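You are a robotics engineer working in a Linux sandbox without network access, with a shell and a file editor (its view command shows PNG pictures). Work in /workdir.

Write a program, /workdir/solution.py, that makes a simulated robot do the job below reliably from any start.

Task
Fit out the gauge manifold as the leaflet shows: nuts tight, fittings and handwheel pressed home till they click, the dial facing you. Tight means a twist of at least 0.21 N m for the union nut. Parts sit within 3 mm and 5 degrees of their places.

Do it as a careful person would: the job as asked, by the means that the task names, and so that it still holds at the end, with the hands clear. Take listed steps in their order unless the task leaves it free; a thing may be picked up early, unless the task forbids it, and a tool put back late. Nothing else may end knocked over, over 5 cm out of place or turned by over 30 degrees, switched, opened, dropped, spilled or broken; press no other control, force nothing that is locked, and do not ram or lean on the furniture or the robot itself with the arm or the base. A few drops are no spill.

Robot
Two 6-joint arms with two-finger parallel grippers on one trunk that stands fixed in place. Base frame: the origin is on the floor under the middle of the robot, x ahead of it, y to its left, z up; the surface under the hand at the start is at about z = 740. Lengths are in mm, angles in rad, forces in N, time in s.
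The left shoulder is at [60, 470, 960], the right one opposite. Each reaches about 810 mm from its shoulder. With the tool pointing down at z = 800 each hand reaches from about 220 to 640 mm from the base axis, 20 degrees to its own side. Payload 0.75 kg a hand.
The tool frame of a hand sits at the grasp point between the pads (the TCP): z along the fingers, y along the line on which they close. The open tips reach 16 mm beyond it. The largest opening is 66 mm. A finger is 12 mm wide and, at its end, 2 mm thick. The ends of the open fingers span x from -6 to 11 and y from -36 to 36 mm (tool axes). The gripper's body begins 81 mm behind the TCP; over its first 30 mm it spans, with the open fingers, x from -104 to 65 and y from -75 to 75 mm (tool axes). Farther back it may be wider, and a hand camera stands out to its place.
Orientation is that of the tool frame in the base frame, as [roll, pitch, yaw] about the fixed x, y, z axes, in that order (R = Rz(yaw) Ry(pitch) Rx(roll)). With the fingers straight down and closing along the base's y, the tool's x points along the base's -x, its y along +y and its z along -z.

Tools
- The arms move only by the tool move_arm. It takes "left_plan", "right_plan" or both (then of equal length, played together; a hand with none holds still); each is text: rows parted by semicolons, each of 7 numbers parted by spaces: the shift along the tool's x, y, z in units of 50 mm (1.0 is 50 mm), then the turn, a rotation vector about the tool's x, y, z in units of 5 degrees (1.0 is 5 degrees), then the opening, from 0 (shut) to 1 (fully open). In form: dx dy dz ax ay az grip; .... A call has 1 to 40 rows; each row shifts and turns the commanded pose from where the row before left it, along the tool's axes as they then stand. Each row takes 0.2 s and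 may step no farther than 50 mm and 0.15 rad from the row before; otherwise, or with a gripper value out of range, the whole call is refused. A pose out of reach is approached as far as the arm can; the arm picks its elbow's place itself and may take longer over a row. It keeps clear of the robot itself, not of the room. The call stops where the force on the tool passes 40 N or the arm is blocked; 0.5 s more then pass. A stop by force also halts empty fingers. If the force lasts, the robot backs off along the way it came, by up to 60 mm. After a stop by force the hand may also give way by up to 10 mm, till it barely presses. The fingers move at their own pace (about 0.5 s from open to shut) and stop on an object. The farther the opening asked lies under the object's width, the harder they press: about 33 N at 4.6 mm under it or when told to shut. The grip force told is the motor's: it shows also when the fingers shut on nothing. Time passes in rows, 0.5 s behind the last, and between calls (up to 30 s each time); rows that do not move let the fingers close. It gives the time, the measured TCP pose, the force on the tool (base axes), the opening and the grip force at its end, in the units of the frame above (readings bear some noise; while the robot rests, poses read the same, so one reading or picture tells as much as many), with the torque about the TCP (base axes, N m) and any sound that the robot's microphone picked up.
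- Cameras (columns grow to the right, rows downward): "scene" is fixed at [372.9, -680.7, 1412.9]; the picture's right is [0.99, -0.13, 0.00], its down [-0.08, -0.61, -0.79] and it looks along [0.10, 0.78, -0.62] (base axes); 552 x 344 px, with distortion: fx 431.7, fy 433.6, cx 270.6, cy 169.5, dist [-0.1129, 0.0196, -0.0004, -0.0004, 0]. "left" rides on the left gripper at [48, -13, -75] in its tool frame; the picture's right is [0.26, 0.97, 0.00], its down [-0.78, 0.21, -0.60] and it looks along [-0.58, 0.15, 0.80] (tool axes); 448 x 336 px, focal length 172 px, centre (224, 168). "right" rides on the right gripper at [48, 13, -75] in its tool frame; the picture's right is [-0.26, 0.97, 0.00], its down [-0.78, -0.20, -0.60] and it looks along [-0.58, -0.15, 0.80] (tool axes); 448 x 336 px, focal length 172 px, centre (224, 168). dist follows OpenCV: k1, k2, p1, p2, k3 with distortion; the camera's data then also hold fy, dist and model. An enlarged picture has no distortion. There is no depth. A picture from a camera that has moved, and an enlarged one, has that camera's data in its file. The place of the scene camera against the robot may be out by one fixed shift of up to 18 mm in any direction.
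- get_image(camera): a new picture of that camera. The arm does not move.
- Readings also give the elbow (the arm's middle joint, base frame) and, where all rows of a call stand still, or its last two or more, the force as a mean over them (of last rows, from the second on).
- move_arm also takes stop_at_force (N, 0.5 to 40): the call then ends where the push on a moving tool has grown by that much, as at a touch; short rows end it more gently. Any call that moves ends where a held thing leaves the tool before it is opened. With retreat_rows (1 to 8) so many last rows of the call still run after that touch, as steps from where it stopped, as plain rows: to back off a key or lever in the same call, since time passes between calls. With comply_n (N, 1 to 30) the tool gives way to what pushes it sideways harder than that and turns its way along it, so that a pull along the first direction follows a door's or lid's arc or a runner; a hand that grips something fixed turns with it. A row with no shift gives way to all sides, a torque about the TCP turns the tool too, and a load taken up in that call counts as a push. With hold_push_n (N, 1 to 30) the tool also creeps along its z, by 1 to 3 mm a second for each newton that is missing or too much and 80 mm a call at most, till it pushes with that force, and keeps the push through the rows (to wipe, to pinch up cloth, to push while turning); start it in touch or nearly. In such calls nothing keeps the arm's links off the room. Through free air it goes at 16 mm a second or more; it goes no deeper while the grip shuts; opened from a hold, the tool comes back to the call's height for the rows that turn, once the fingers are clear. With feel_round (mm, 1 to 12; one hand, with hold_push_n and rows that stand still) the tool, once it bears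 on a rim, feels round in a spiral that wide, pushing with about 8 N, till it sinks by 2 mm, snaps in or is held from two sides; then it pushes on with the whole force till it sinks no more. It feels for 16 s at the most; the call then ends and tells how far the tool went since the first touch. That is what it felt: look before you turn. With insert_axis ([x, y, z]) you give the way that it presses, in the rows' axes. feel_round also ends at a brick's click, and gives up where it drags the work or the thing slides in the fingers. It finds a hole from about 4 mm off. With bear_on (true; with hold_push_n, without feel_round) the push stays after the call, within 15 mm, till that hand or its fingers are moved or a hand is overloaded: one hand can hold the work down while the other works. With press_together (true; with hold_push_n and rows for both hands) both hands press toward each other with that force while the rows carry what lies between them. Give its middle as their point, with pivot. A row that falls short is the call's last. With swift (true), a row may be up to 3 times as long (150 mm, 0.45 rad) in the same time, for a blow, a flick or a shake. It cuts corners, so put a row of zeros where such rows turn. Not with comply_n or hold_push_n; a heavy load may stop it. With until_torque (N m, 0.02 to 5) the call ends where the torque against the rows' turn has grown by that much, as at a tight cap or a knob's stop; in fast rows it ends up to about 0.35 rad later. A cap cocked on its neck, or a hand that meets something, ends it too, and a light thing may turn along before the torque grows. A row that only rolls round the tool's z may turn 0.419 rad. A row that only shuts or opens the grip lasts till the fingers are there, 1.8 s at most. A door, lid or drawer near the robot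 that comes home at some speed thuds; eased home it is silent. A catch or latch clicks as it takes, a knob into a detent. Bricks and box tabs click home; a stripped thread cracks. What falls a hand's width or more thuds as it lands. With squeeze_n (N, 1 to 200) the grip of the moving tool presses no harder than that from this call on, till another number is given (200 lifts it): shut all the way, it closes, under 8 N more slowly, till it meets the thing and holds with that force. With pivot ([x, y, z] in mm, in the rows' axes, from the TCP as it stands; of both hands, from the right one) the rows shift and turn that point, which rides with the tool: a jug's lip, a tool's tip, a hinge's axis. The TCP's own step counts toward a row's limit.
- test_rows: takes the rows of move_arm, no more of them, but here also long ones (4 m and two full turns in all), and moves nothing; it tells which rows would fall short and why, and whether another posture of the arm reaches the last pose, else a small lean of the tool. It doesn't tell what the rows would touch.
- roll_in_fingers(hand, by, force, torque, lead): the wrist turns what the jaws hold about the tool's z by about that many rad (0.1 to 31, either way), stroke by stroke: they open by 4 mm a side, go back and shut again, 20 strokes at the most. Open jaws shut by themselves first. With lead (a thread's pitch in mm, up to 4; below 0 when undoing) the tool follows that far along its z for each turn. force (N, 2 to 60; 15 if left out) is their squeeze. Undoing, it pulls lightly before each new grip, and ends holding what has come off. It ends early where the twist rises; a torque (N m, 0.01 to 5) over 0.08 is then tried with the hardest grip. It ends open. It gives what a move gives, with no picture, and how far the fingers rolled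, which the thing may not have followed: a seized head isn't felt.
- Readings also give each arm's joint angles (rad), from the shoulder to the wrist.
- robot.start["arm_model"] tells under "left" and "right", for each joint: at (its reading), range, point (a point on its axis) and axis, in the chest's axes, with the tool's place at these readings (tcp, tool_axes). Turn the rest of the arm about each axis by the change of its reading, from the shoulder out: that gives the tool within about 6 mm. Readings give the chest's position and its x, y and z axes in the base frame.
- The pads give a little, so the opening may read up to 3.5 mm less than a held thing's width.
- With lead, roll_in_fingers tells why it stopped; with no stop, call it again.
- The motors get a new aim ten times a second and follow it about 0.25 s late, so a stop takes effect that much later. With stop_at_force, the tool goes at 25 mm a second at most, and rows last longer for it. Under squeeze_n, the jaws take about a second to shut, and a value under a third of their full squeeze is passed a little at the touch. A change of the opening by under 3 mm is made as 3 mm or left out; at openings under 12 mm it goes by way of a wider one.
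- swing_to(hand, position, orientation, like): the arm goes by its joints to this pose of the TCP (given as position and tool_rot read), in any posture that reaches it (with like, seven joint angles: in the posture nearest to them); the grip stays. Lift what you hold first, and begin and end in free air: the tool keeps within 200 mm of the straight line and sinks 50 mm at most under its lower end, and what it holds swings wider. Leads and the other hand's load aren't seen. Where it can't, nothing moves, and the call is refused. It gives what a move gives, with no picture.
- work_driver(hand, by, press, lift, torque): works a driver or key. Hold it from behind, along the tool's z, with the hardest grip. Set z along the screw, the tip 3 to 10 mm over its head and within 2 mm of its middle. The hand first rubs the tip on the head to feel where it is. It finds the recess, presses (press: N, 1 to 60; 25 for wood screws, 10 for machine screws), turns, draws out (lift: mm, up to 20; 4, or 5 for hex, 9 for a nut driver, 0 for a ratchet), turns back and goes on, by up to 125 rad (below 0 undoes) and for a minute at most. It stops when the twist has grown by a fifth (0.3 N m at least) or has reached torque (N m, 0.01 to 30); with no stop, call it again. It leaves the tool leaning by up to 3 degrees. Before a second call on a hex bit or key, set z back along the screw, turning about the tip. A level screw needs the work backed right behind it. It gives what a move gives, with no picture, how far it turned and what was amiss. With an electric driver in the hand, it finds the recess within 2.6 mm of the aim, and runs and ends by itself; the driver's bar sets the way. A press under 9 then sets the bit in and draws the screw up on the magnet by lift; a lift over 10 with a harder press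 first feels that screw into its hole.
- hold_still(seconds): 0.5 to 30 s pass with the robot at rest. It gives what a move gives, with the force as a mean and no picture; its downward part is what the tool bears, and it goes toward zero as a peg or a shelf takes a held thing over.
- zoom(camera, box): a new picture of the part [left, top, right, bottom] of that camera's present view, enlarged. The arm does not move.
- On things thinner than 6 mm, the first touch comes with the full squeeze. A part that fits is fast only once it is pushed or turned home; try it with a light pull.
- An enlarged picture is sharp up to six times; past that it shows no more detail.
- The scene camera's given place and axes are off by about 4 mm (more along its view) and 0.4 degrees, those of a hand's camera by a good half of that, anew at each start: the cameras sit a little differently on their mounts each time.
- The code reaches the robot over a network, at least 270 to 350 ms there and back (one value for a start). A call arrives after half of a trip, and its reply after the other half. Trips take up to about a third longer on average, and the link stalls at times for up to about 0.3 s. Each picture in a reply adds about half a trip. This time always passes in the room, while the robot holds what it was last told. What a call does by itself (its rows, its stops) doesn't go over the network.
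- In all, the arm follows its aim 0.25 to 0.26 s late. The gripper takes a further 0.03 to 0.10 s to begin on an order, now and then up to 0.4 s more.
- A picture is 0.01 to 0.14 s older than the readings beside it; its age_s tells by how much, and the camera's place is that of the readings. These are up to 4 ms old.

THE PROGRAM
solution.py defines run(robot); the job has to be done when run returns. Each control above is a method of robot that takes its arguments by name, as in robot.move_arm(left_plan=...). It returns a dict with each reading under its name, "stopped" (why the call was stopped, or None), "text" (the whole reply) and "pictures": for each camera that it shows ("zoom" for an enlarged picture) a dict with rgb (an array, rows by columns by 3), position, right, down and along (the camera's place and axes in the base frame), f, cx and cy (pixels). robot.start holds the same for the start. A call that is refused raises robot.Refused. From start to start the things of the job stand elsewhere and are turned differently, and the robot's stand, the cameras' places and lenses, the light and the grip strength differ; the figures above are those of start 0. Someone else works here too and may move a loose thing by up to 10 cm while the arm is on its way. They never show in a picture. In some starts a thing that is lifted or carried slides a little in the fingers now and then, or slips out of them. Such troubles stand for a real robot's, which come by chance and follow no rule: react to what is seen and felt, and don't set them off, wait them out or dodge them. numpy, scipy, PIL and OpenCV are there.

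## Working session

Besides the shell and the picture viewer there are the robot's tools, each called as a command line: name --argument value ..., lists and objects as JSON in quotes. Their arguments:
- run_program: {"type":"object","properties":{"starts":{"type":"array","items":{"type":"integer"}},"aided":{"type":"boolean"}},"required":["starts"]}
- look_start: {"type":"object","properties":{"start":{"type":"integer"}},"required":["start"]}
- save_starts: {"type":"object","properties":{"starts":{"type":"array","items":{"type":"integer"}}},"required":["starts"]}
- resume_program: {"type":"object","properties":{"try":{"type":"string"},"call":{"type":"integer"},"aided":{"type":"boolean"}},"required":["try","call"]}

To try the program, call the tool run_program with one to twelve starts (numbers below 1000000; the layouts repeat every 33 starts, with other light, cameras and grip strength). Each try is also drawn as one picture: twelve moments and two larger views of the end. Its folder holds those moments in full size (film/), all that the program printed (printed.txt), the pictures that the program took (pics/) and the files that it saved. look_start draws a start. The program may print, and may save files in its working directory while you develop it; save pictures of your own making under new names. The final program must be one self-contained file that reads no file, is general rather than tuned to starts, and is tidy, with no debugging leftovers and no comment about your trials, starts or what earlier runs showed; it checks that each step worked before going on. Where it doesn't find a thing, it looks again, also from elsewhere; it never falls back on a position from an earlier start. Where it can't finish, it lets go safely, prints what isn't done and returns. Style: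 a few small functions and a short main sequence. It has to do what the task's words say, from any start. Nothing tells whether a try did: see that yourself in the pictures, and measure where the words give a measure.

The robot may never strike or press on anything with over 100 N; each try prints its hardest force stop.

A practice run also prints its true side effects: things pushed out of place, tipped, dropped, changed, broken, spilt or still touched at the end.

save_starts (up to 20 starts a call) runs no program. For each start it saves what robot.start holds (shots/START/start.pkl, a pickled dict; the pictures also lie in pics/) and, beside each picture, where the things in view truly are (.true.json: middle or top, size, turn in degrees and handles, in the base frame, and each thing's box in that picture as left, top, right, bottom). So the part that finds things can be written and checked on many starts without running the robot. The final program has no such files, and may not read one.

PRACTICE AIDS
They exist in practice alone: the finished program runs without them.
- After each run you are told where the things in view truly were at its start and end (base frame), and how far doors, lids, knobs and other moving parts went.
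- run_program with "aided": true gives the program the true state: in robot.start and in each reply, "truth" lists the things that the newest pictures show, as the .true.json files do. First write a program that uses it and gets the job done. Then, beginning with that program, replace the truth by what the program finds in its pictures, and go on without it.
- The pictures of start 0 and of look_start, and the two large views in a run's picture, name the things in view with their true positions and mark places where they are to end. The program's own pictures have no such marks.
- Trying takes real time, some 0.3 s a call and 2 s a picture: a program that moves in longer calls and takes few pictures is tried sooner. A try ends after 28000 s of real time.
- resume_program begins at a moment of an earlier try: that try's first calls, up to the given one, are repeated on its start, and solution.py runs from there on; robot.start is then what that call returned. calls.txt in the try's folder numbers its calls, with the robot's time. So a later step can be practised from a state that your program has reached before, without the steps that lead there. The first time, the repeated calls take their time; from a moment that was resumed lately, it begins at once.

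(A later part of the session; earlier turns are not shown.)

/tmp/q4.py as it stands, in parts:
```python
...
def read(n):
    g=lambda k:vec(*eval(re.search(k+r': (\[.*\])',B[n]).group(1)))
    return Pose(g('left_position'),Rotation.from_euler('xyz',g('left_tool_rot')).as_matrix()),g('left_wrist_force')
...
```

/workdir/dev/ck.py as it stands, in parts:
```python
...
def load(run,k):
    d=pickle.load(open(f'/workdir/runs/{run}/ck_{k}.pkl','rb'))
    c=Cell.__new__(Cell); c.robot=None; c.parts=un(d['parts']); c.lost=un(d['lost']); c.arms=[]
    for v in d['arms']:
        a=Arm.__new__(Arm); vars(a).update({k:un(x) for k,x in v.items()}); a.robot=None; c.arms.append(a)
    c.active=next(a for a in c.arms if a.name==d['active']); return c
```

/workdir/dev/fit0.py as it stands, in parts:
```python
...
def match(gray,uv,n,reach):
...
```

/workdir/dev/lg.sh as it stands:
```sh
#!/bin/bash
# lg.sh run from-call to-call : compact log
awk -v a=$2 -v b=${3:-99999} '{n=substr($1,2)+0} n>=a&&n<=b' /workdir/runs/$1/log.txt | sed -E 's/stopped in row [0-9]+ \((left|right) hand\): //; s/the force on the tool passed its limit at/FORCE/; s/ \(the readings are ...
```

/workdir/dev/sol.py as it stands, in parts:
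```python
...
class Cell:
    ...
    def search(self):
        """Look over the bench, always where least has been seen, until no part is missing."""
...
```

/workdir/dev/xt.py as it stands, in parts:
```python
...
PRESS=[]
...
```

```bash
cd /workdir/dev; cat sp.py | head -30; python3 sp.py 035_start34 1284 1322 | cut -c1-230
```

```text
import sys,re
# sp.py run from to : compact spy lines
t=open(f'/workdir/runs/{sys.argv[1]}/spy.txt').read(); a,b=int(sys.argv[2]),int(sys.argv[3])
for blk in re.split(r'\n(?=#\d+ )','\n'+t)[1:]:
    n=int(blk.split()[0][1:])
    if not a<=n<=b: continue
    L=blk.split('\n'); side='left' if 'left' in L[0] else 'right'
    g=lambda k:next((l.split(': ',1)[1].replace(' ','') for l in L if l.startswith(f'{side}_{k}')),'')
    if 'move_arm' not in L[0] and 'swing' not in L[0]: print(L[0][:24]); continue
    goal=next((l for l in L if l.startswith('>> goal')),''); goal=re.sub(r'\s+',' ',goal[goal.find('miss'):]).replace('[ ','[')
    ex=' '.join(l for l in L[1:] if not l.startswith(('left','right','chest','t:','stops so','>>')))[:150]
    print(f'#{n}',side[0],re.search(r'(\d+) rows',L[0]).group(1) if 'rows' in L[0] else '',g('position'),'F',g('wrist_force'),'w',g('grip_width'),goal if len(sys.argv)>4 else goal[goal.find('reach'):],ex)
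#1284 l 2 [415.3,260.8,892.1] F [7.0,-1.4,26.9] w 0.0 reach 397 
#1285 l 2 [415.2,260.7,892.0] F [13.0,-5.2,34.8] w 0.0 reach 395 
#1286 l 2 [415.2,260.7,892.0] F [12.9,-5.1,38.0] w 0.0 reach 395 
#1287 l 2 [415.0,261.3,892.8] F [-4.3,2.8,-0.8] w 0.0 reach 395 
#1288 l 2 [428.6,255.5,918.8] F [0.3,-0.3,-4.2] w 0.0 reach 404 
#1289 l 5 [430.0,256.1,934.9] F [0.7,-0.5,-4.0] w 0.0 reach 407 
#1290 l 2 [428.8,256.3,935.3] F [-0.8,-1.2,-3.2] w 57.7  
#1291 get_image {'camera
#1292 zoom {'camera': 'l
#1293 l 11 [520.1,241.8,915.3] F [-15.9,6.5,-2.6] w 57.7 reach 505 
#1294 l 2 [521.4,241.3,915.4] F [-6.0,2.6,-0.7] w 38.6  
#1295 l 5 [528.8,238.5,868.7] F [-13.0,6.6,-0.1] w 38.6 reach 508 
#1296 get_image {'camera
#1297 zoom {'camera': 'l
#1298 l 2 [522.2,242.8,868.5] F [-0.8,0.0,-2.3] w 38.6 reach 507 
#1299 l 4 [530.5,238.3,873.0] F [2.4,-0.2,2.2] w 38.6 reach 507 
#1300 l 2 [521.6,242.7,872.3] F [2.4,-1.8,-2.4] w 38.6 reach 508 
#1301 l 4 [531.0,238.4,875.7] F [2.9,-1.8,1.7] w 38.6 reach 508 
#1302 l 2 [522.0,243.5,873.8] F [4.4,-1.5,-3.1] w 38.6 reach 509 
#1303 l 4 [530.4,239.2,875.8] F [4.5,-1.2,1.3] w 38.6 reach 509 
#1304 l 2 [522.3,243.5,875.7] F [6.5,-3.9,-2.4] w 38.6 reach 509 
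#1305 l 4 [531.2,238.7,876.8] F [8.5,-3.7,2.3] w 38.6 reach 509 
#1306 l 2 [522.2,242.8,876.2] F [4.1,-1.7,-3.2] w 38.6 reach 509 
#1307 l 4 [530.2,238.5,876.2] F [10.8,-4.7,1.5] w 38.6 reach 509 
#1308 l 2 [522.5,242.6,875.8] F [7.3,-4.7,-3.8] w 38.6 reach 509 
#1309 l 4 [529.9,238.7,876.7] F [4.5,-2.1,1.2] w 38.6 reach 509 
#1310 l 2 [530.0,237.6,838.7] F [3.7,-0.8,4.4] w 38.6 reach 501 
#1311 l 2 [531.4,236.8,834.9] F [-4.7,1.8,2.7] w 38.6 reach 501 
#1312 l 2 [531.4,237.0,833.5] F [-13.6,5.4,2.4] w 38.6 reach 501 
#1313 l 2 [532.2,236.8,834.2] F [-14.9,6.9,0.8] w 38.6 reach 501 
#1314 l 2 [532.8,236.9,834.0] F [-13.7,6.2,0.7] w 38.6 reach 501 
#1315 l 2 [533.6,237.1,834.1] F [-3.3,1.1,2.3] w 38.6 reach 501 
#1316 l 2 [533.7,237.0,834.1] F [-9.6,4.7,1.8] w 38.6 reach 501 
#1317 l 2 [533.8,236.8,834.0] F [-5.1,3.6,1.2] w 38.6 reach 501 
#1318 l 2 [533.9,236.7,834.0] F [-5.8,3.9,1.9] w 38.6 reach 501 
#1319 l 2 [534.0,236.5,833.9] F [-5.7,2.4,1.2] w 38.6 reach 501 
#1320 l 2 [535.4,232.4,834.7] F [-0.5,-0.4,1.2] w 0.0  
#1321 l 2 [537.2,233.6,835.0] F [-7.8,4.7,-1.3] w 9.7  
#1322 l 4 [550.0,227.3,875.7] F [-2.0,1.0,-7.2] w 9.9 reach 513 
```

```bash
cd /workdir/dev; awk '/^#1285 /,/^#1289 /' ../runs/035_start34/spy.txt | grep -v '^right\|^chest\|elbow' | cut -c1-260; sed -n '1285,1289p' ../runs/035_start34/calls.txt | cut -c1-400
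```

```text
#1285 move_arm {'left_plan': '2 rows'}
t: 2166.0
left_position: [415.2, 260.7, 892.0]
left_tool_rot: [3.112, 0.145, 2.611]
left_wrist_force: [13.0, -5.2, 34.8]
left_ft_torque: [0.03, 0.11, 0.05]
left_grip_width: 0.0
left_finger_force: 23.9
left_joint angles: [0.548, 0.222, 0.0, 1.873, -0.042, 0.904, 0.042]
left joints allow a turn about the tool's z of: [2.967, -2.967]
stops so far: 4, the hardest at 40 N
>> goal [-31.61  12.98 107.33   2.98  51.91  -2.4 ] miss [ 0.21 -0.28 -0.02 -0.6  -0.12 -0.02] read-aim [ 0.37 -3.73 -2.44  0.58 -1.2   0.07] sense [-1  1  0  1  1  0] reach 395
#1286 move_arm {'left_plan': '2 rows'}
t: 2167.3
left_position: [415.2, 260.7, 892.0]
left_tool_rot: [3.112, 0.145, 2.611]
left_wrist_force: [12.9, -5.1, 38.0]
left_ft_torque: [0.2, 0.36, 0.03]
left_grip_width: 0.0
left_finger_force: 24.4
left_joint angles: [0.548, 0.222, 0.0, 1.873, -0.042, 0.904, 0.042]
left joints allow a turn about the tool's z of: [2.967, -2.967]
stops so far: 4, the hardest at 40 N
>> goal [-31.61  13.06 107.31   2.98  51.91  -2.42] miss [ 0.21 -0.36  0.   -0.6  -0.12  0.  ] read-aim [ 0.37 -3.81 -2.44  0.58 -1.19  0.07] sense [-1  1  0  1  1  0] reach 395
#1287 move_arm {'left_plan': '2 rows'}
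t: 2169.3
left_position: [415.0, 261.3, 892.8]
left_tool_rot: [3.112, 0.147, 2.611]
left_wrist_force: [-4.3, 2.8, -0.8]
left_ft_torque: [-0.16, -0.3, 0.01]
left_grip_width: 0.0
left_finger_force: 0.3
left_joint angles: [0.548, 0.218, 0.0, 1.874, -0.042, 0.904, 0.042]
left joints allow a turn about the tool's z of: [2.967, -2.967]
stops so far: 4, the hardest at 40 N
>> goal [-31.61  13.06 107.31   2.98  51.91  -2.42] miss [ 0.23 -0.56  0.08 -0.59 -0.12  0.  ] read-aim [ 0.38 -4.11 -2.43  0.62 -1.23  0.07] sense [-1  1  0  1  1  0] reach 395
#1288 move_arm {'left_plan': '2 rows'}
t: 2170.7
left_position: [428.6, 255.5, 918.8]
left_tool_rot: [3.1, 0.236, 2.6]
left_wrist_force: [0.3, -0.3, -4.2]
left_ft_torque: [0.11, 0.37, 0.06]
left_grip_width: 0.0
left_finger_force: 0.0
left_joint angles: [0.546, 0.175, 0.0, 1.854, -0.056, 0.88, 0.042]
left joints allow a turn about the tool's z of: [2.967, -2.967]
stops so far: 4, the hardest at 40 N
>> goal [-31.38  12.49 107.39   2.4   51.8   -2.42] miss [ 0.06 -2.5  -1.19  0.81 -1.4   0.03] read-aim [ 0.37 -2.95 -1.31  0.26 -1.23  0.1 ] sense [0 0 0 0 0 0] reach 404
>> push True 0.1@0/0.1 -0.0@0/0.9 -0.4@1/1.0 -0.5@1/0.9 -0.6@2/0.8 -0.5@3/1.0 -0.6@4/0.8 -0.3@5/1.1 -0.4@6/1.1 -0.7@7/1.0 -0.6@9/0.8 -0.6@10/0.8 -0.6@12/0.8 -0.8@15/1.0 -0.9@18/0.8 -0.9@21/0.8 -0.8@26/1.0 -1.2@31/1.1 -1.2@31/1.1 -0.2@32/0.8
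#1289 move_arm {'left_plan': '5 rows'}
1285 2166.0 s move_arm
1286 2167.3 s move_arm
1287 2169.3 s move_arm
1288 2170.7 s move_arm
1289 2172.6 s move_arm
```

```bash
cd /workdir/dev; ./lg.sh 035_start44 150 173; python3 sp.py 035_start44 163 170; ./lg.sh 035_start49 560 740 | grep -v hand; python3 sp.py 035_start49 712 719
```

```text
#150 settle 10 [0.7,-0.7,3.6]
#168 !! Upset FORCE 40 N
#169 push True 2.0@0/0.2 2.1@0/0.4 2.0@1/0.7 2.0@2/0.7 2.0@3/0.7 2.1@4/0.5 1.6@5/0.6 1.8@5/0.6 1.9@6/0.6 1.8@7/0.6 1.8@9/0.6 1.8@10/0.7 1.8@12/0.7 1.7@15/0.9 1.6@18/0.9 1.6@21/0.9 1.6@26/0.9
#173 look ferrule n85 s0.94 True at [0.7,53.6,52.9] moved [0.7,-0.4,2.2] tilt 0.7 
#173 carried True
#173 STEP 2 ferrule vent real 420s
#173 CARRY ferrule [-159.9,106.7,1.3] tilt 0 left cost 28 cant -0 tool 12/12 reach 352/548 to [0.0,-12.0,50.7]
#163 l 2 [461.9,102.6,813.5] F [1.2,-1.6,20.0] w 14.7 reach 538 
#164 l 2 [462.0,102.6,813.5] F [2.1,-3.1,21.8] w 14.7 reach 537 
#165 l 2 [462.0,102.6,813.4] F [0.7,-2.6,23.5] w 14.7 reach 537 
#166 l 2 [462.0,102.7,813.4] F [0.3,-1.8,24.1] w 14.7 reach 536 
#167 l 2 [462.0,102.7,813.3] F [-0.2,-2.5,28.7] w 14.7 reach 536 
#168 l 2 [461.7,102.5,813.8] F [-3.0,1.7,3.1] w 14.7  stopped in row 2 (left hand): the force on the tool passed its limit at 40 N (the readings are from after the stop); the commanded pose is now the mea
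#169 l 2 [461.6,102.5,813.9] F [7.4,-7.3,-2.7] w 14.7 reach 538 
#170 l 2 [461.5,102.6,814.0] F [6.6,-6.0,-1.8] w 25.0  
#573 draw 0.2@-0/0.3 1.7@-2/0.7 3.0@-1/0.3 3.7@-2/1.1 8.0@-4/1.7 10.9@-2/1.5 16.1@-1/1.9 15.7@-0/1.1 20.8@-2/2.0 26.5@-1/3.3
#588 push True 0.6@0/1.2 -1.1@0/1.6 -1.7@0/1.4 -1.9@0/1.0 -1.8@1/1.0 -1.7@2/0.6
#592 look sensor n200 s0.98 True at [-129.6,-112.5,13.4] moved [-3.6,-0.9,-1.6] tilt 89.8 
#592 carried False
#592 CARRY nut [183.7,46.0,1.4] tilt 0 left cost 47 cant 0 tool 40/40 reach 550/473 to [0.0,-78.0,51.7]
#597 look nut n148 s0.82 True at [178.1,42.7,1.4] moved [-5.6,-3.3,-0.1] tilt 0.8 
#597 !! Upset the nut has shifted
#597 recover 
#599 CARRY nut [178.1,42.7,1.4] tilt 1 left cost 53 cant 0 tool 35/36 reach 555/539 to [0.0,-78.0,51.7]
#604 look nut n157 s0.84 True at [179.9,41.6,0.5] moved [1.8,-1.1,-0.8] tilt 0.7 
#635 push True 4.3@0/0.6 3.5@0/0.5 3.3@0/0.5 0.6@1/0.5 -0.3@1/0.4 -0.3@1/0.4 -0.4@2/0.4 -0.4@3/0.5 -0.2@4/0.2 -0.2@5/0.2 -0.2@6/0.4
#639 look nut n150 s0.90 True at [0.2,-77.6,51.1] moved [0.2,0.4,-0.6] tilt 0.9 
#639 carried True
#639 SCREW left tool 16 span 110
#696 stroke left 110/110 False w 30.8 -1 -4 5 7 5 -0 0 1 -2 
#716 !! Upset FORCE 53 N
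#716 recover 
#718 SCREW left tool 16 span 110
#734 stroke left 33/110 True w 29.6 5 7 8 10 44 36 28 14 25 33 37 41 -6 -3 5 35 8 16 26 39 53 
#739 look nut n115 s0.95 True at [-0.5,-77.4,48.1] moved [-0.5,0.6,0.2] tilt 0.8 
#739 STEP 8 hose None real 1385s
#739 CARRY hose [110.0,30.0,4.0] tilt 0 left cost 24 cant 0 tool 22/22 reach 545/534 to [0.0,-78.0,38.0]
#712 l 2 [464.3,39.8,809.6] F [-25.2,24.0,9.7] w 29.6 reach 564 
#713 l 2 [465.3,41.2,809.6] F [-24.2,26.0,10.2] w 28.1 reach 567 
#714 l 2 [466.3,41.9,810.0] F [-24.0,26.4,10.6] w 27.4 reach 570 
#715 l 2 [467.1,42.4,810.3] F [-25.4,27.5,9.9] w 26.6 reach 573 
#716 l 2 [473.3,50.9,808.3] F [1.3,-0.6,-0.6] w 0.0  stopped in row 2 (left hand): the force on the tool passed its limit at 53 N (the readings are from after the stop); the commanded pose is now the mea
#717 l 2 [471.7,50.7,808.6] F [-5.5,4.7,-1.4] w 9.9  
#718 l 6 [473.0,49.2,856.7] F [0.1,-0.8,-6.6] w 9.9 reach 582 
#719 l 12 [462.6,31.3,847.1] F [16.6,-15.5,-2.0] w 9.9 reach 553 
```

```bash
cd /workdir/dev; cat > t_click.py <<'EOF'
import re,glob,sys,collections,numpy as np
D=collections.defaultdict(list)
for f in sorted(glob.glob('/workdir/runs/%s_*/log.txt'%sys.argv[1])):
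    kind=None;press=False
    for l in open(f):
        m=re.match(r'#\d+ CARRY (\w+)',l)
        if m: kind=m[1];press=False
        if ' PRESS ' in l: press=True
        m=re.search(r'(-?[\d.]+)@(\d+)/[\d.]+!heard: snap',l)
        if m: D[kind,press].append(int(m[2]))
        elif press and ' push ' in l: D[kind,'noclick'].append(l.split()[2]+l.split()[-1][:12]+f.split('/')[3][-6:])
for k in sorted(D,key=str): print(k,sorted(D[k]))
EOF
python3 t_click.py '03[345]'; python3 - <<'EOF'
import pickle,glob,numpy as np
S=[]
for f in glob.glob('/workdir/runs/035_*/ck_*.pkl'):
    d=pickle.load(open(f,'rb'))
    for a in d['arms']:
        if a['name']==d['active']: S.append(np.degrees(a['sag']))
S=np.array(S); np.set_printoptions(precision=2,suppress=True); print(np.percentile(S,[2,10,50,90,98],axis=0))
EOF
```

```text
('dial', 'noclick') ['False-0.6@26/0.3tart34', 'False-0.9@26/0.8tart34', 'False-1.0@26/0.9tart34', 'False-1.1@26/0.7tart34', 'True-0.2@32/0.8tart34']
('dial', False) [7, 7, 7, 8]
('dial', True) [9, 10, 10, 10, 10, 12, 12, 12, 12, 12, 12, 12, 15, 15, 15, 18, 18, 21, 21]
('handwheel', False) [4, 4, 5, 10, 10, 10, 10, 10, 10, 12, 12, 12, 12, 12, 12, 12, 12, 12, 15, 15, 15, 15, 15, 15, 18, 18, 18, 20, 20]
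('hose', False) [9, 10, 10, 12, 12, 12, 15, 15, 15, 15]
('hose', True) [6, 7, 10, 10, 12, 12, 12, 12, 15, 15, 15, 15, 15, 18]
('sensor', False) [6, 7, 9, 10, 12, 12, 12, 12, 12, 12, 12, 12, 12, 15, 15, 15, 15, 15]
('sensor', True) [10, 15, 15, 18, 18]
('vent', False) [15, 15, 15, 15, 15, 15, 15, 15, 15, 15, 15, 15]
('vent', True) [10, 12, 12, 12, 12, 12, 12, 12, 12, 15, 15, 15]
[[-0.3  -0.23 -0.8  -0.76 -0.8  -0.32]
 [-0.16  0.11 -0.19 -0.27 -0.36 -0.2 ]
 [-0.01  1.52  0.36  0.01  0.05  0.01]
 [ 0.16  1.89  1.07  0.22  0.51  0.29]
 [ 0.36  2.1   1.44  0.42  1.07  0.54]]
```

```bash
cd /workdir/dev; python3 - <<'EOF'
import re,glob
for f in sorted(glob.glob('/workdir/runs/035_*/log.txt')):
    out=[];seq=[]
    for l in open(f):
        if ' SCREW ' in l:
            if seq: out.append(seq)
            seq=['t'+l.split()[4]]
        m=re.match(r'#\d+ stroke \w+ \S+ \w+ w [\d.]+ (.*)',l)
        if m: seq+=m[1].split()+['|']
    out.append(seq)
    for s in out:
        v=[x for x in s[1:]]; k=next((i for i,x in enumerate(v) if re.fullmatch(r'-?\d+',x) and int(x)>=15),0)
        print(f.split('/')[3][-2:],s[0],' '.join(v[max(0,k-3):-1])[:110])
EOF
```

```text
33 t0 2 4 | 19 38 28 36 23 12 25 36 44 46
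33 t0 6 | 7 16 23 32 34 40 52
33 t16 8 3 13 32 26 13 5 17 15 | 4 11 34 32 13 3 -5 49 52
33 t0 8 9 | 18 19 32 34 47 49
34 t0 2 11 9 20 13 4
34 t0 13 31 38 33 20 10 31 41 3 17 20 16 10 2 15 29 29 17 25 23 40 -9 0 4 35 44 43
34 t0 1 | 1 20 26 2 15 19 6 15 19 13 41 50
34 t0 6 6 8 34 36 31 13 18 33 44 47
34 t0 0 | 12 47 44
35 t0 9 3 8 35 33 45 57
35 t20 12 9 14 33 36 45 51
35 t0 | 10 12 44 39
35 t0 4 | 9 19 39 33 24 3 26 39 48
37 t0 12 | 13 27 30 32 37 14 12 16 10 7 7 7 47 29 31 33 35 48 37 43
37 t0 8 9 7 22 25 36 37 15 10 15 8 6 28 30 28 47 51
37 t8 7 5 6 16 29 32 23 14 7 30 41 49
38 t0 12 11 | 17 27 30 30 37 38 7 10 9 16 7 14 33 29 33 40 44
38 t0 8 | 13 19 9 35 39 50
38 t16 2 | 5 25 34 37 45 48
38 t0 5 10 | 26 33 46 44
39 t16 4 | -2 18 27 17 23 22 18 26 40 38
39 t8 3 -0 12 32 33 31 24 8 25 29 28 22 | 46 45
39 t0 15 -1 3 5 3 11 7 8 9 9 8 10 4 | 23 23 25 35 44 45
39 t0 2 0 | 28 20 40 34 36 33 22 17 33 35 44 50
40 t0 14 | 13 45 40
40 t0 11 6 14 38 37 44
40 t0 9 5 | 16 44 41
40 t16 2 -2 3 19 34 34 31 16 11 21 25 38 35 18 34 | 44 39
42 t0 12 7 7 32 40 42
42 t0 7 3 9 16 | 28 34 32 29 25 22 32 40 51
42 t16 4 0 11 15 29 | 22 27 29 25 19 18 11 41 45
42 t0 8 8 | 15 11 10 12 5 9 51 46
44 t0 3 | 13 19 34 37 8 17 11 7 13 7 36 55 51
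44 t0 | 5 5 16 7 9 32 35 44 43
44 t8 7 | 12 27 31 8 21 26 40 41
44 t12 3 2 14 29 20 18 12 19 35 31 10 | -0 12 -2 8 26 28 20 8 2 23 37 40 35 35 35 23 29 38 35
49 t0 | 11 7 16 6 6 33 44 51
49 t0 4 9 | 21 25 28 28 22 3 26 32 41 47
49 t0 | 9 11 28 33 34 43 43
49 t16 -1 -4 5 7 5 -0 0 1 -2
49 t16 7 8 10 44 36 28 14 25 33 37 41 -6 -3 5 35 8 16 26 39 53
50 t0 12 7 11 15 11 13 13 10 11 11 | 22 27 34 39 48
50 t16 -6 -8 13 27 37 33 35 34 28 35 13 15 0 | -2 -7 -4 22 26 8 3 28 43 43
50 t0 11 11 13 32 34 29 30 13 20 22 36 43 45
50 t0 6 12 13 16 | 25 40 36 45
51 t16 0 | -5 15 31 21 23 24 27 26 41 1 2 8 -4 -2 15 39 | 37 38
51 t4 6 7 10 38 4 14 15 29 | 23 5 21 30 34 39 37 15 17 40 44
51 t0 8 7 9 17 7 29 45 44
51 t0 4 6 | 26 34 41 41
```

```bash
cd /workdir/dev; python3 - <<'EOF'
import re,glob,numpy as np
R=[];W=[]
for f in sorted(glob.glob('/workdir/runs/03[35]_*/log.txt')):
    kind=None
    for l in open(f):
        m=re.match(r'#\d+ CARRY (\w+).* to \[(.*)\]',l)
        if m: kind=m[1] if abs(float(m[2].split(',')[2])-50.7)<.1 else None
        if ' push ' in l and kind=='ferrule':
            v=[(float(a),int(b)) for a,b in re.findall(r'(-?[\d.]+)@(-?\d+)/',l)]
            if v:
                first=next((F for h,F in v if h<2),None); R.append((first if first is not None else -1,v[-1][1],v[-1][0],f.split('/')[3][-2:]+l.split()[0]))
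        m=re.match(r'#\d+ stroke \w+ \S+ \w+ w ([\d.]+)',l)
        if m: W.append(float(m[1]))
import collections
print('force at which <2:',sorted(collections.Counter(r[0] for r in R).items()))
print('ends with >=26:',[r[2:] for r in R if r[1]>=26])
print('not home:',[r[1:] for r in R if r[0]<0])
print(np.percentile(W,[0,2,10,50,90,100]))
EOF
./lg.sh 035_start34 290 340;  ./lg.sh 035_start39 280 406
```

```text
force at which <2: [(-1, 34), (0, 1), (1, 1), (2, 3), (3, 4), (4, 6), (5, 16), (6, 20), (7, 15), (9, 9), (10, 10), (12, 5), (15, 3), (18, 1), (21, 1)]
ends with >=26: [(0.3, 't2#167'), (0.8, '35#133'), (1.1, '35#220'), (0.9, '42#93'), (1.6, '44#169')]
not home: [(3, 4.1, '16#170'), (3, 4.2, 't3#206'), (3, 4.2, 't6#117'), (3, 4.3, 't6#132'), (3, 4.4, 't6#147'), (3, 5.5, 't8#69'), (3, 4.1, '33#121'), (3, 4.6, '34#143'), (3, 4.4, '34#230'), (3, 4.4, '34#248'), (3, 4.3, '34#263'), (3, 4.4, '34#276'), (3, 4.5, '34#291'), (3, 4.6, '34#306'), (3, 4.2, '37#89'), (3, 4.3, '39#154'), (3, 4.1, '39#172'), (3, 4.6, '39#271'), (3, 4.5, '39#285'), (3, 4.5, '39#298'), (3, 4.4, '39#313'), (3, 4.2, '39#327'), (3, 4.9, '39#344'), (3, 4.2, '39#362'), (3, 4.5, '39#376'), (3, 4.4, '40#186'), (3, 4.7, '40#202'), (3, 4.6, '42#234'), (3, 4.1, '44#93'), (3, 4.2, '44#201'), (3, 4.2, '44#213'), (3, 4.3, '49#68'), (3, 4.2, '50#116'), (3, 4.6, '51#168')]
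[22.8 29.3 30.  30.4 31.  31.3]
#291 push False 6.5@0/1.0 5.4@0/0.8 4.6@0/0.4 4.6@0/0.4 4.7@1/0.3 4.5@2/0.6 4.5@3/0.6
#294 hand ferrule n78 s0.90 moved(tool) [-0.0,0.0,0.0] [-0.1,0.0,0.0] w 14.7
#306 push False 6.8@0/0.3 6.2@0/0.2 5.0@0/0.2 4.3@0/0.2 4.5@0/0.4 4.5@1/0.2 4.6@2/0.3 4.6@3/0.4
#307 !! Upset the ferrule does not go in
#309 hand ferrule n81 s0.93 moved(tool) [-0.0,0.0,0.1] [0.0,0.1,0.0] w 14.7
#312 hand ferrule n79 s0.91 moved(tool) [-0.0,-0.0,0.0] [0.1,0.0,-0.0] w 14.7
#335 push True 4.2@0/0.7 4.0@0/0.4 3.7@1/0.5 3.4@2/0.2 2.8@3/0.5 2.9@3/0.8 2.5@4/0.8 2.4@5/0.9 2.4@6/0.8 2.5@7/0.9 2.2@9/1.0 2.2@10/1.2 1.5@12/0.7 1.5@12/0.7 0.9@15/0.8 0.8@15/0.9
#339 look ferrule n80 s0.89 True at [0.2,-78.1,51.7] moved [0.2,-0.1,1.0] tilt 0.2 
#339 carried True
#339 STEP 4 nut dial real 613s
#339 CARRY nut [-127.6,-172.8,2.1] tilt 0 left cost 1 cant 0 tool 0/0 reach 542/403 to [0.0,120.0,51.7]
#285 push False 6.2@0/1.3 5.4@0/1.2 4.7@0/0.8 4.5@0/0.4 4.4@1/0.4 4.5@2/0.6 4.5@3/0.6
#288 hand ferrule n84 s0.93 moved(tool) [-0.0,-0.0,-0.0] [0.2,0.1,0.0] w 14.8
#298 push False 5.0@0/0.8 4.5@0/0.4 4.5@0/0.5 4.4@1/0.5 4.5@2/0.6 4.5@3/0.4
#301 hand ferrule n79 s0.88 moved(tool) [0.0,0.0,-0.0] [-0.0,0.0,0.0] w 14.8
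#313 push False 5.3@0/0.8 5.2@0/0.5 4.5@1/0.4 4.5@1/0.3 4.4@2/0.5 4.4@3/0.4
#316 hand ferrule n81 s0.90 moved(tool) [0.0,0.0,-0.1] [-0.2,0.1,0.0] w 14.8
#327 push False 6.7@0/0.9 5.5@0/0.6 5.0@0/0.5 4.8@0/0.7 4.8@1/0.7 4.1@2/0.5 4.2@2/0.4 4.2@3/0.4
#330 hand ferrule n79 s0.88 moved(tool) [0.0,0.0,0.0] [-0.0,0.2,0.0] w 14.8
#344 push False 5.7@0/1.0 5.1@0/1.0 5.0@0/1.0 4.9@1/0.8 4.9@2/0.8 4.9@3/0.6
#345 !! Upset the ferrule does not go in
#347 hand ferrule n84 s0.93 moved(tool) [-0.0,-0.0,0.1] [0.0,-0.1,-0.0] w 14.8
#350 hand ferrule n83 s0.92 moved(tool) [0.1,0.0,-0.1] [-0.0,0.1,0.0] w 14.8
#362 push False 6.8@0/0.3 5.6@0/0.3 4.8@0/0.6 4.8@0/0.9 4.8@1/0.9 4.1@2/0.8 4.1@2/0.6 4.2@3/0.7
#365 hand ferrule n80 s0.89 moved(tool) [-0.0,-0.0,0.1] [0.2,0.2,-0.0] w 14.8
#376 push False 5.1@0/1.3 4.8@0/1.0 4.9@1/1.1 4.6@2/0.9 4.5@3/0.9
#379 hand ferrule n81 s0.90 moved(tool) [-0.0,-0.0,-0.0] [-0.0,-0.1,-0.0] w 14.8
#402 push True 6.5@0/0.4 4.5@0/0.4 4.5@0/0.4 4.5@1/0.4 4.3@2/0.2 3.4@3/0.1 3.2@3/0.2 3.1@4/0.3 3.0@5/0.4 2.6@6/0.2 2.6@7/0.3 2.7@9/0.4 2.5@10/0.2 1.8@12/0.2 1.2@12/0.2 1.2@12/0.2 1.1@15/0.2 1.1@18/0.2 0.6@21/0.4 0.3@21/0.4
#406 look ferrule n80 s0.89 True at [0.8,-78.1,51.5] moved [0.8,-0.1,0.8] tilt 0.1 
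#406 carried True
#406 STEP 4 nut dial real 709s
#406 CARRY nut [-163.4,195.5,2.1] tilt 0 left cost 19 cant -0 tool 16/16 reach 388/550 to [0.0,120.0,51.7]
```

```bash
cd /workdir/dev; ./lg.sh 035_start37 197 240; ./lg.sh 035_start37 387 403; ./lg.sh 035_start37 512 560;  python3 sp.py 035_start37 548 557
```

```text
#197 look ferrule n85 s0.97 True at [-0.5,-11.9,51.1] moved [-0.5,0.1,0.4] tilt 1.6 
#197 carried True
#197 STEP 3 ferrule hose real 383s
#197 CARRY ferrule [52.4,-19.0,1.2] tilt 0 left cost 54 cant 0 tool 26/26 reach 563/550 to [0.0,-78.0,50.7]
#201 look ferrule n29 s0.58 False at [51.0,-21.5,1.2] moved [-1.4,-2.5,-0.0] tilt 0.3 
#206 look ferrule n94 s0.80 True at [48.6,-21.6,1.3] moved [-3.8,-2.6,0.2] tilt 0.2 
#215 !! Upset the fingers did not close on the ferrule
#215 recover 
#219 look ferrule n9 s0.08 False at [55.9,-19.6,1.7] moved [7.3,2.0,0.4] tilt 0.1 
#220 spot [75.2,-19.4] ferrule n88 s0.86 [80.9,-12.3,0.3] tilt 0 missing []
#220 searched v110,-110 d110,-40 h110,30 s110,100 n-166,-25 n-153,91 h-42,-7 n184,71 n35,175 f81,-12 missing []
#220 CARRY ferrule [80.9,-12.3,0.3] tilt 0 left cost 55 cant -0 tool 30/30 reach 546/537 to [0.0,-78.0,50.7]
#225 look ferrule n100 s0.94 True at [81.6,-12.2,1.4] moved [0.7,0.1,1.0] tilt 0.2 
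#230 hand ferrule n67 s0.97 moved(tool) [-1.1,-0.2,0.8] [-0.1,0.4,0.1] w 14.6
#231 !! Upset the held thing left the tool
#231 recover 
#235 look ferrule n42 s0.41 False at [38.3,-50.0,70.1] moved [0.5,0.3,4.0] tilt 7.2 
#236 spot [67.0,-13.9] ferrule n103 s0.89 [66.5,-16.5,-0.0] tilt 0 missing []
#236 searched v110,-110 d110,-40 h110,30 s110,100 n-166,-25 n-153,91 h-42,-7 n184,71 n35,175 f66,-17 missing []
#236 CARRY ferrule [66.5,-16.5,-0.0] tilt 0 left cost 54 cant -0 tool 30/30 reach 555/541 to [0.0,-78.0,50.7]
#387 look nut n118 s0.90 True at [-0.2,120.5,48.1] moved [-0.2,0.5,0.4] tilt 0.7 
#387 STEP 5 nut sensor real 733s
#387 CARRY nut [-166.0,-25.5,1.8] tilt 0 left cost 2 cant 0 tool 0/0 reach 507/548 to [0.0,54.0,51.7]
#390 look nut n177 s0.90 True at [-166.4,-24.9,0.6] moved [-0.4,0.6,-1.2] tilt 0.4 
#397 hand nut n141 s0.92 moved(tool) [0.3,-0.0,1.0] [-0.1,0.2,0.0] w 30.7
#398 !! Upset the held thing left the tool
#398 recover 
#402 look nut n22 s0.21 False at [-33.2,33.2,73.1] moved [0.6,1.6,-0.1] tilt 3.8 
#403 spot [-59.1,40.6] nut n234 s0.81 [-62.6,43.5,20.6] tilt 180 missing []
#403 searched v110,-110 d110,-40 h110,30 s110,100 h-42,-7 n184,71 n35,175 n-63,44 missing []
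#403 CARRY nut [34.7,175.4,1.6] tilt 0 left cost 4 cant 0 tool 0/0 reach 501/548 to [0.0,54.0,51.7]
#512 look nut n136 s0.92 True at [-0.2,54.4,48.4] moved [-0.2,0.4,0.7] tilt 0.6 
#512 STEP 6 nut vent real 956s
#512 CARRY nut [-62.6,43.5,20.6] tilt 180 right cost 107 cant -0 tool 42/48 reach 534/471 to [-145.4,-58.0,16.0]
#518 look nut n159 s0.84 True at [-62.9,40.8,19.7] moved [-0.3,-2.7,-0.9] tilt 179.7 
#525 hand nut n112 s0.73 moved(tool) [-1.4,0.2,0.8] [-0.1,-0.3,0.1] w 30.4
#528 hand nut n113 s0.74 moved(tool) [0.0,-0.0,0.0] [-0.1,-0.1,0.1] w 30.4
#537 push True 1.1@0/0.3 0.4@0/0.4 0.4@0/0.4 0.5@1/0.5 0.3@2/0.4
#541 look nut n137 s0.75 True at [-146.4,-58.0,17.3] moved [-1.0,0.0,1.3] tilt 90.1 
#541 carried True
#541 CARRY nut [-146.4,-58.0,17.3] tilt 90 left cost 50 cant 0 tool 24/66 reach 448/533 to [0.0,-12.0,51.7]
#545 look nut n154 s0.86 True at [-148.1,-55.1,16.0] moved [-1.7,2.9,-1.3] tilt 90.7 
#554 hand nut n147 s0.93 moved(tool) [-0.2,0.0,0.8] [-0.1,0.4,-0.2] w 30.9
#555 !! Upset the held thing left the tool
#555 recover 
#559 look nut n61 s0.36 False at [-69.1,-6.2,70.1] moved [4.0,13.1,1.0] tilt 49.8 
#560 spot [-26.3,-39.8] handwheel n71 s0.87 [-38.7,-16.1,-0.2] tilt 0 missing ['nut']
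#548 l 4 [303.8,4.2,777.4] F [0.7,-3.6,3.9] w 40.8 reach 442 
#549 l 3 [304.0,4.1,770.6] F [2.5,-2.9,4.9] w 40.8 reach 442 
#550 l 2 [302.9,6.0,765.0] F [-4.2,11.4,5.2] w 40.8 reach 442 
#551 l 2 [304.1,3.4,766.3] F [-3.1,5.5,-0.1] w 40.8 reach 443 
#552 l 2 [303.5,3.0,766.4] F [-0.8,1.9,-0.5] w 30.9  
#553 l 4 [304.5,2.0,777.0] F [1.9,-6.9,-9.8] w 30.9 reach 443 
#554 zoom {'camera': 'le
#555 l 35 [379.7,31.9,825.5] F [-0.6,3.3,-0.8] w 0.0  stopped in row 19 (left hand): the held thing left the tool; the commanded pose is now the measured one
#556 l 2 [379.8,31.8,825.6] F [-2.2,4.5,0.4] w 9.9  heard: thud
#557 l 4 [368.3,36.0,843.3] F [7.9,-13.9,-5.3] w 9.9 reach 486 
```

View /workdir/runs/035_start37/film.png

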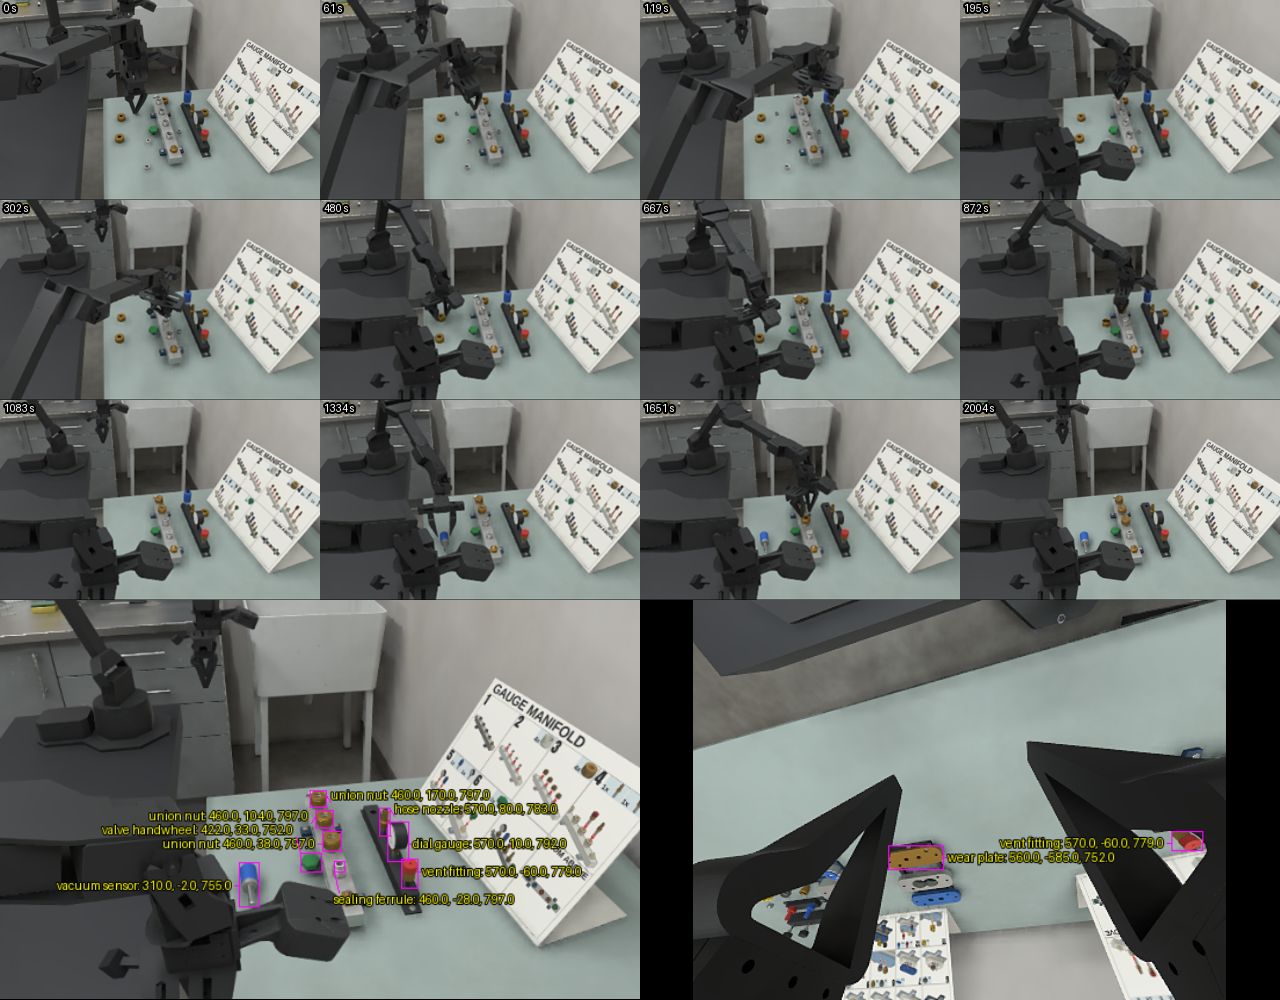

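```bash
cd /workdir/dev; python3 - <<'EOF'
import re,glob
for f in sorted(glob.glob('/workdir/runs/03[01345]_*/log.txt')):
    L=open(f).read().split('\n'); c=None
    for i,l in enumerate(L):
        if ' CARRY ' in l: c=l
        if ' SCREW ' in l: c=l
        if '!!' in l and ('left the tool' in l or 'slipped' in l):
            nx=[x for x in L[i+1:i+60] if ' look ' in x][:1]; sp=[x for x in L[i+1:i+200] if ' searched' in x][:1]
            print(f.split('/')[3].replace('_start','/'),l.split()[0],re.search(r'row \d+|slipped',l)[0],' '.join(c.split()[2:6]),'|',re.sub(r'moved \S+ ','',' '.join(nx[0].split()[2:])) if nx else '','|',' '.join(sp[0].split()[-3:]) if sp else '')
EOF
./lg.sh 035_start34 440 470; ./lg.sh 035_start34 830 965 | grep -v hand
```

```text
030/15 #348 row 1 nut [-138.0,-131.5,1.3] tilt 0 | nut n98 s0.91 True at [0.2,54.1,47.9] tilt 0.3 | 
030/7 #227 row 4 nut [-93.9,101.4,0.5] tilt 0 | nut n177 s0.92 True at [-91.8,103.7,0.8] tilt 0.3 | n-92,104 missing []
031/14 #460 row 4 nut [-120.2,-215.4,0.0] tilt 0 | nut n176 s0.89 True at [-117.2,-212.9,-0.4] tilt 0.3 | n-117,-213 missing []
033/2 #333 row 6 nut [23.8,192.1,-0.3] tilt 0 | nut n16 s0.33 False at [23.5,182.6,94.5] tilt 2.1 | n66,194 missing []
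034/0 #134 slipped ferrule [69.0,209.6,0.4] tilt 0 | ferrule n92 s0.80 True at [-3.9,55.0,55.7] tilt 5.1 | f-4,55 missing []
034/0 #185 row 1 ferrule [-1.2,54.0,53.9] tilt 6 | ferrule n79 s0.88 True at [0.4,54.0,51.9] tilt 4.7 | f0,54 missing []
034/0 #186 slipped ferrule [-1.2,54.0,53.9] tilt 6 | ferrule n79 s0.88 True at [0.4,54.0,51.9] tilt 4.7 | f0,54 missing []
034/0 #352 row 3 ferrule [0.1,-78.4,51.9] tilt 5 | ferrule n23 s0.24 False at [-6.1,-80.1,51.9] tilt 2.8 | f-7,-78 missing []
034/0 #353 slipped ferrule [0.1,-78.4,51.9] tilt 5 | ferrule n23 s0.24 False at [-6.1,-80.1,51.9] tilt 2.8 | f-7,-78 missing []
034/13 #300 row 5 ferrule [-72.9,25.6,7.1] tilt 90 | ferrule n1 s0.02 False at [-91.0,-2.1,105.3] tilt 93.8 | f-127,12 missing []
034/13 #517 row 5 nut [-0.7,53.1,51.5] tilt 1 | nut n178 s0.92 True at [0.3,54.2,52.1] tilt 0.3 | n0,54 missing []
035/34 #451 row 3 left tool 0 span | nut n117 s0.85 True at [-0.3,120.0,48.3] tilt 1.9 | v60,-112 missing []
035/34 #849 row 9 vent [110.0,-110.0,4.0] tilt 0 | vent n25 s0.26 False at [42.5,-52.0,86.1] tilt 4.9 | v60,-112 missing []
035/37 #231 row 7 ferrule [80.9,-12.3,0.3] tilt 0 | ferrule n42 s0.41 False at [38.3,-50.0,70.1] tilt 7.2 | f66,-17 missing []
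035/37 #398 row 8 nut [-166.0,-25.5,1.8] tilt 0 | nut n22 s0.21 False at [-33.2,33.2,73.1] tilt 3.8 | n-63,44 missing []
035/37 #555 row 19 nut [-146.4,-58.0,17.3] tilt 90 | nut n61 s0.36 False at [-69.1,-6.2,70.1] tilt 49.8 | h-37,-15 missing ['nut']
035/38 #177 row 4 ferrule [30.2,130.2,1.0] tilt 0 | ferrule n37 s0.35 False at [30.9,132.0,66.9] tilt 3.2 | f71,122 missing []
#451 !! Upset the held thing left the tool
#451 recover 
#453 SCREW left tool 0 span 170
#465 stroke left 21/170 True w 30.4 13 31 38 33 20 10 31 41 3 17 20 16 10 2 15 29 29 17 25 23 40 -9 0 4 35 44 43 
#470 look nut n117 s0.85 True at [-0.3,120.0,48.3] moved [-0.3,0.0,0.2] tilt 1.9 
#470 STEP 5 nut sensor real 901s
#470 CARRY nut [-52.3,-7.5,0.8] tilt 0 left cost 1 cant -0 tool 0/0 reach 439/440 to [0.0,54.0,51.7]
#831 look hose n113 s0.81 True at [-0.1,-77.6,38.4] moved [-0.1,0.4,0.4] tilt 0.1 
#831 carried True
#831 STEP 9 vent None real 1597s
#831 CARRY vent [110.0,-110.0,4.0] tilt 0 left cost 27 cant 0 tool 22/22 reach 553/408 to [0.0,-12.0,38.0]
#836 look vent n87 s0.92 True at [110.4,-110.8,5.1] moved [0.4,-0.8,1.1] tilt 0.5 
#846 draw 0.5@-0/0.6 3.1@-2/0.7 10.3@-1/2.1 15.5@-0/2.8 20.0@-0/2.5 24.3@-0/0.7
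#849 !! Upset the held thing left the tool
#849 recover 
#853 look vent n25 s0.26 False at [42.5,-52.0,86.1] moved [0.3,0.0,1.6] tilt 4.9 
#854 look vent n6 s0.10 False at [110.2,-109.6,4.2] moved [0.2,0.4,0.2] tilt 0.8 
#855 spot [53.4,-79.0] vent n116 s0.87 [60.0,-112.2,5.0] tilt 84 missing []
#855 searched d110,-40 s110,100 h-98,147 v60,-112 missing []
#855 CARRY dial [110.0,-40.0,4.0] tilt 0 left cost 135 cant -0 tool 36/54 reach 488/451 to [-174.0,-221.6,11.0]
#860 look dial n97 s0.73 True at [109.6,-40.0,2.1] moved [-0.4,-0.0,-1.9] tilt 0.4 yaw 0.9
#874 draw 2.7@-0/0.8 5.5@-0/0.4 7.4@-0/0.5 9.2@-0/0.6 11.4@-0/0.2 12.4@-0/0.6 16.1@-2/0.5 20.0@-1/1.2 22.7@-0/0.5 25.5@-0/0.3
#887 push True 2.0@0/0.9 1.7@1/0.9 0.4@2/2.2 0.4@2/2.2
#891 look dial n140 s0.92 True at [-174.5,-220.7,12.1] moved [-0.5,0.9,1.1] tilt 90.2 yaw -85.8
#891 carried True
#891 CARRY vent [60.0,-112.2,5.0] tilt 84 left cost 91 cant 25 tool 29/68 reach 534/536 to [0.0,-12.0,38.0]
#897 look vent n92 s0.77 True at [59.8,-113.1,6.7] moved [-0.3,-1.0,1.6] tilt 82.6 
#933 push False 29.0@0/0.6 28.7@0/0.6 26.5@1/1.0 24.6@1/0.8 21.1@1/0.7 18.2@1/0.4 16.4@1/1.1 13.5@1/0.3 11.1@1/0.2 8.1@1 ... .2 1.1@1/0.5 1.1@1/0.5 1.1@2/1.6 1.1@3/1.6 0.6@4/1.4 0.5@4/1.5 0.5@5/1.9 -0.8@6/3.5 -1.0@6/4.2 -2.5@7/5.9
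#937 look vent n88 s0.84 True at [0.0,-13.2,39.4] moved [0.0,-1.2,0.5] tilt 2.5 
#937 PRESS left tool 6 reach 474
#959 push True 2.2@0/0.9 0.8@0/0.1 0.9@0/0.6 0.3@1/1.4 0.3@1/1.4 0.3@2/1.4 0.3@3/1.0 0.2@4/0.8 0.1@5/0.8 0.0@6/0.7 0.0@7/0.5 -0.1@9/0.8 -0.0@10/0.5 -0.8@12/0.3!heard: snap
#963 look vent n81 s0.99 True at [-0.2,-11.7,37.7] moved [-0.2,1.5,-0.3] tilt 0.3 
#963 carried True
#963 STEP 10 dial None real 1815s
#963 CARRY dial [-174.5,-220.7,12.1] tilt 90 left cost 62 cant 0 tool 54/36 reach 452/301 to [0.0,120.0,38.0]
```

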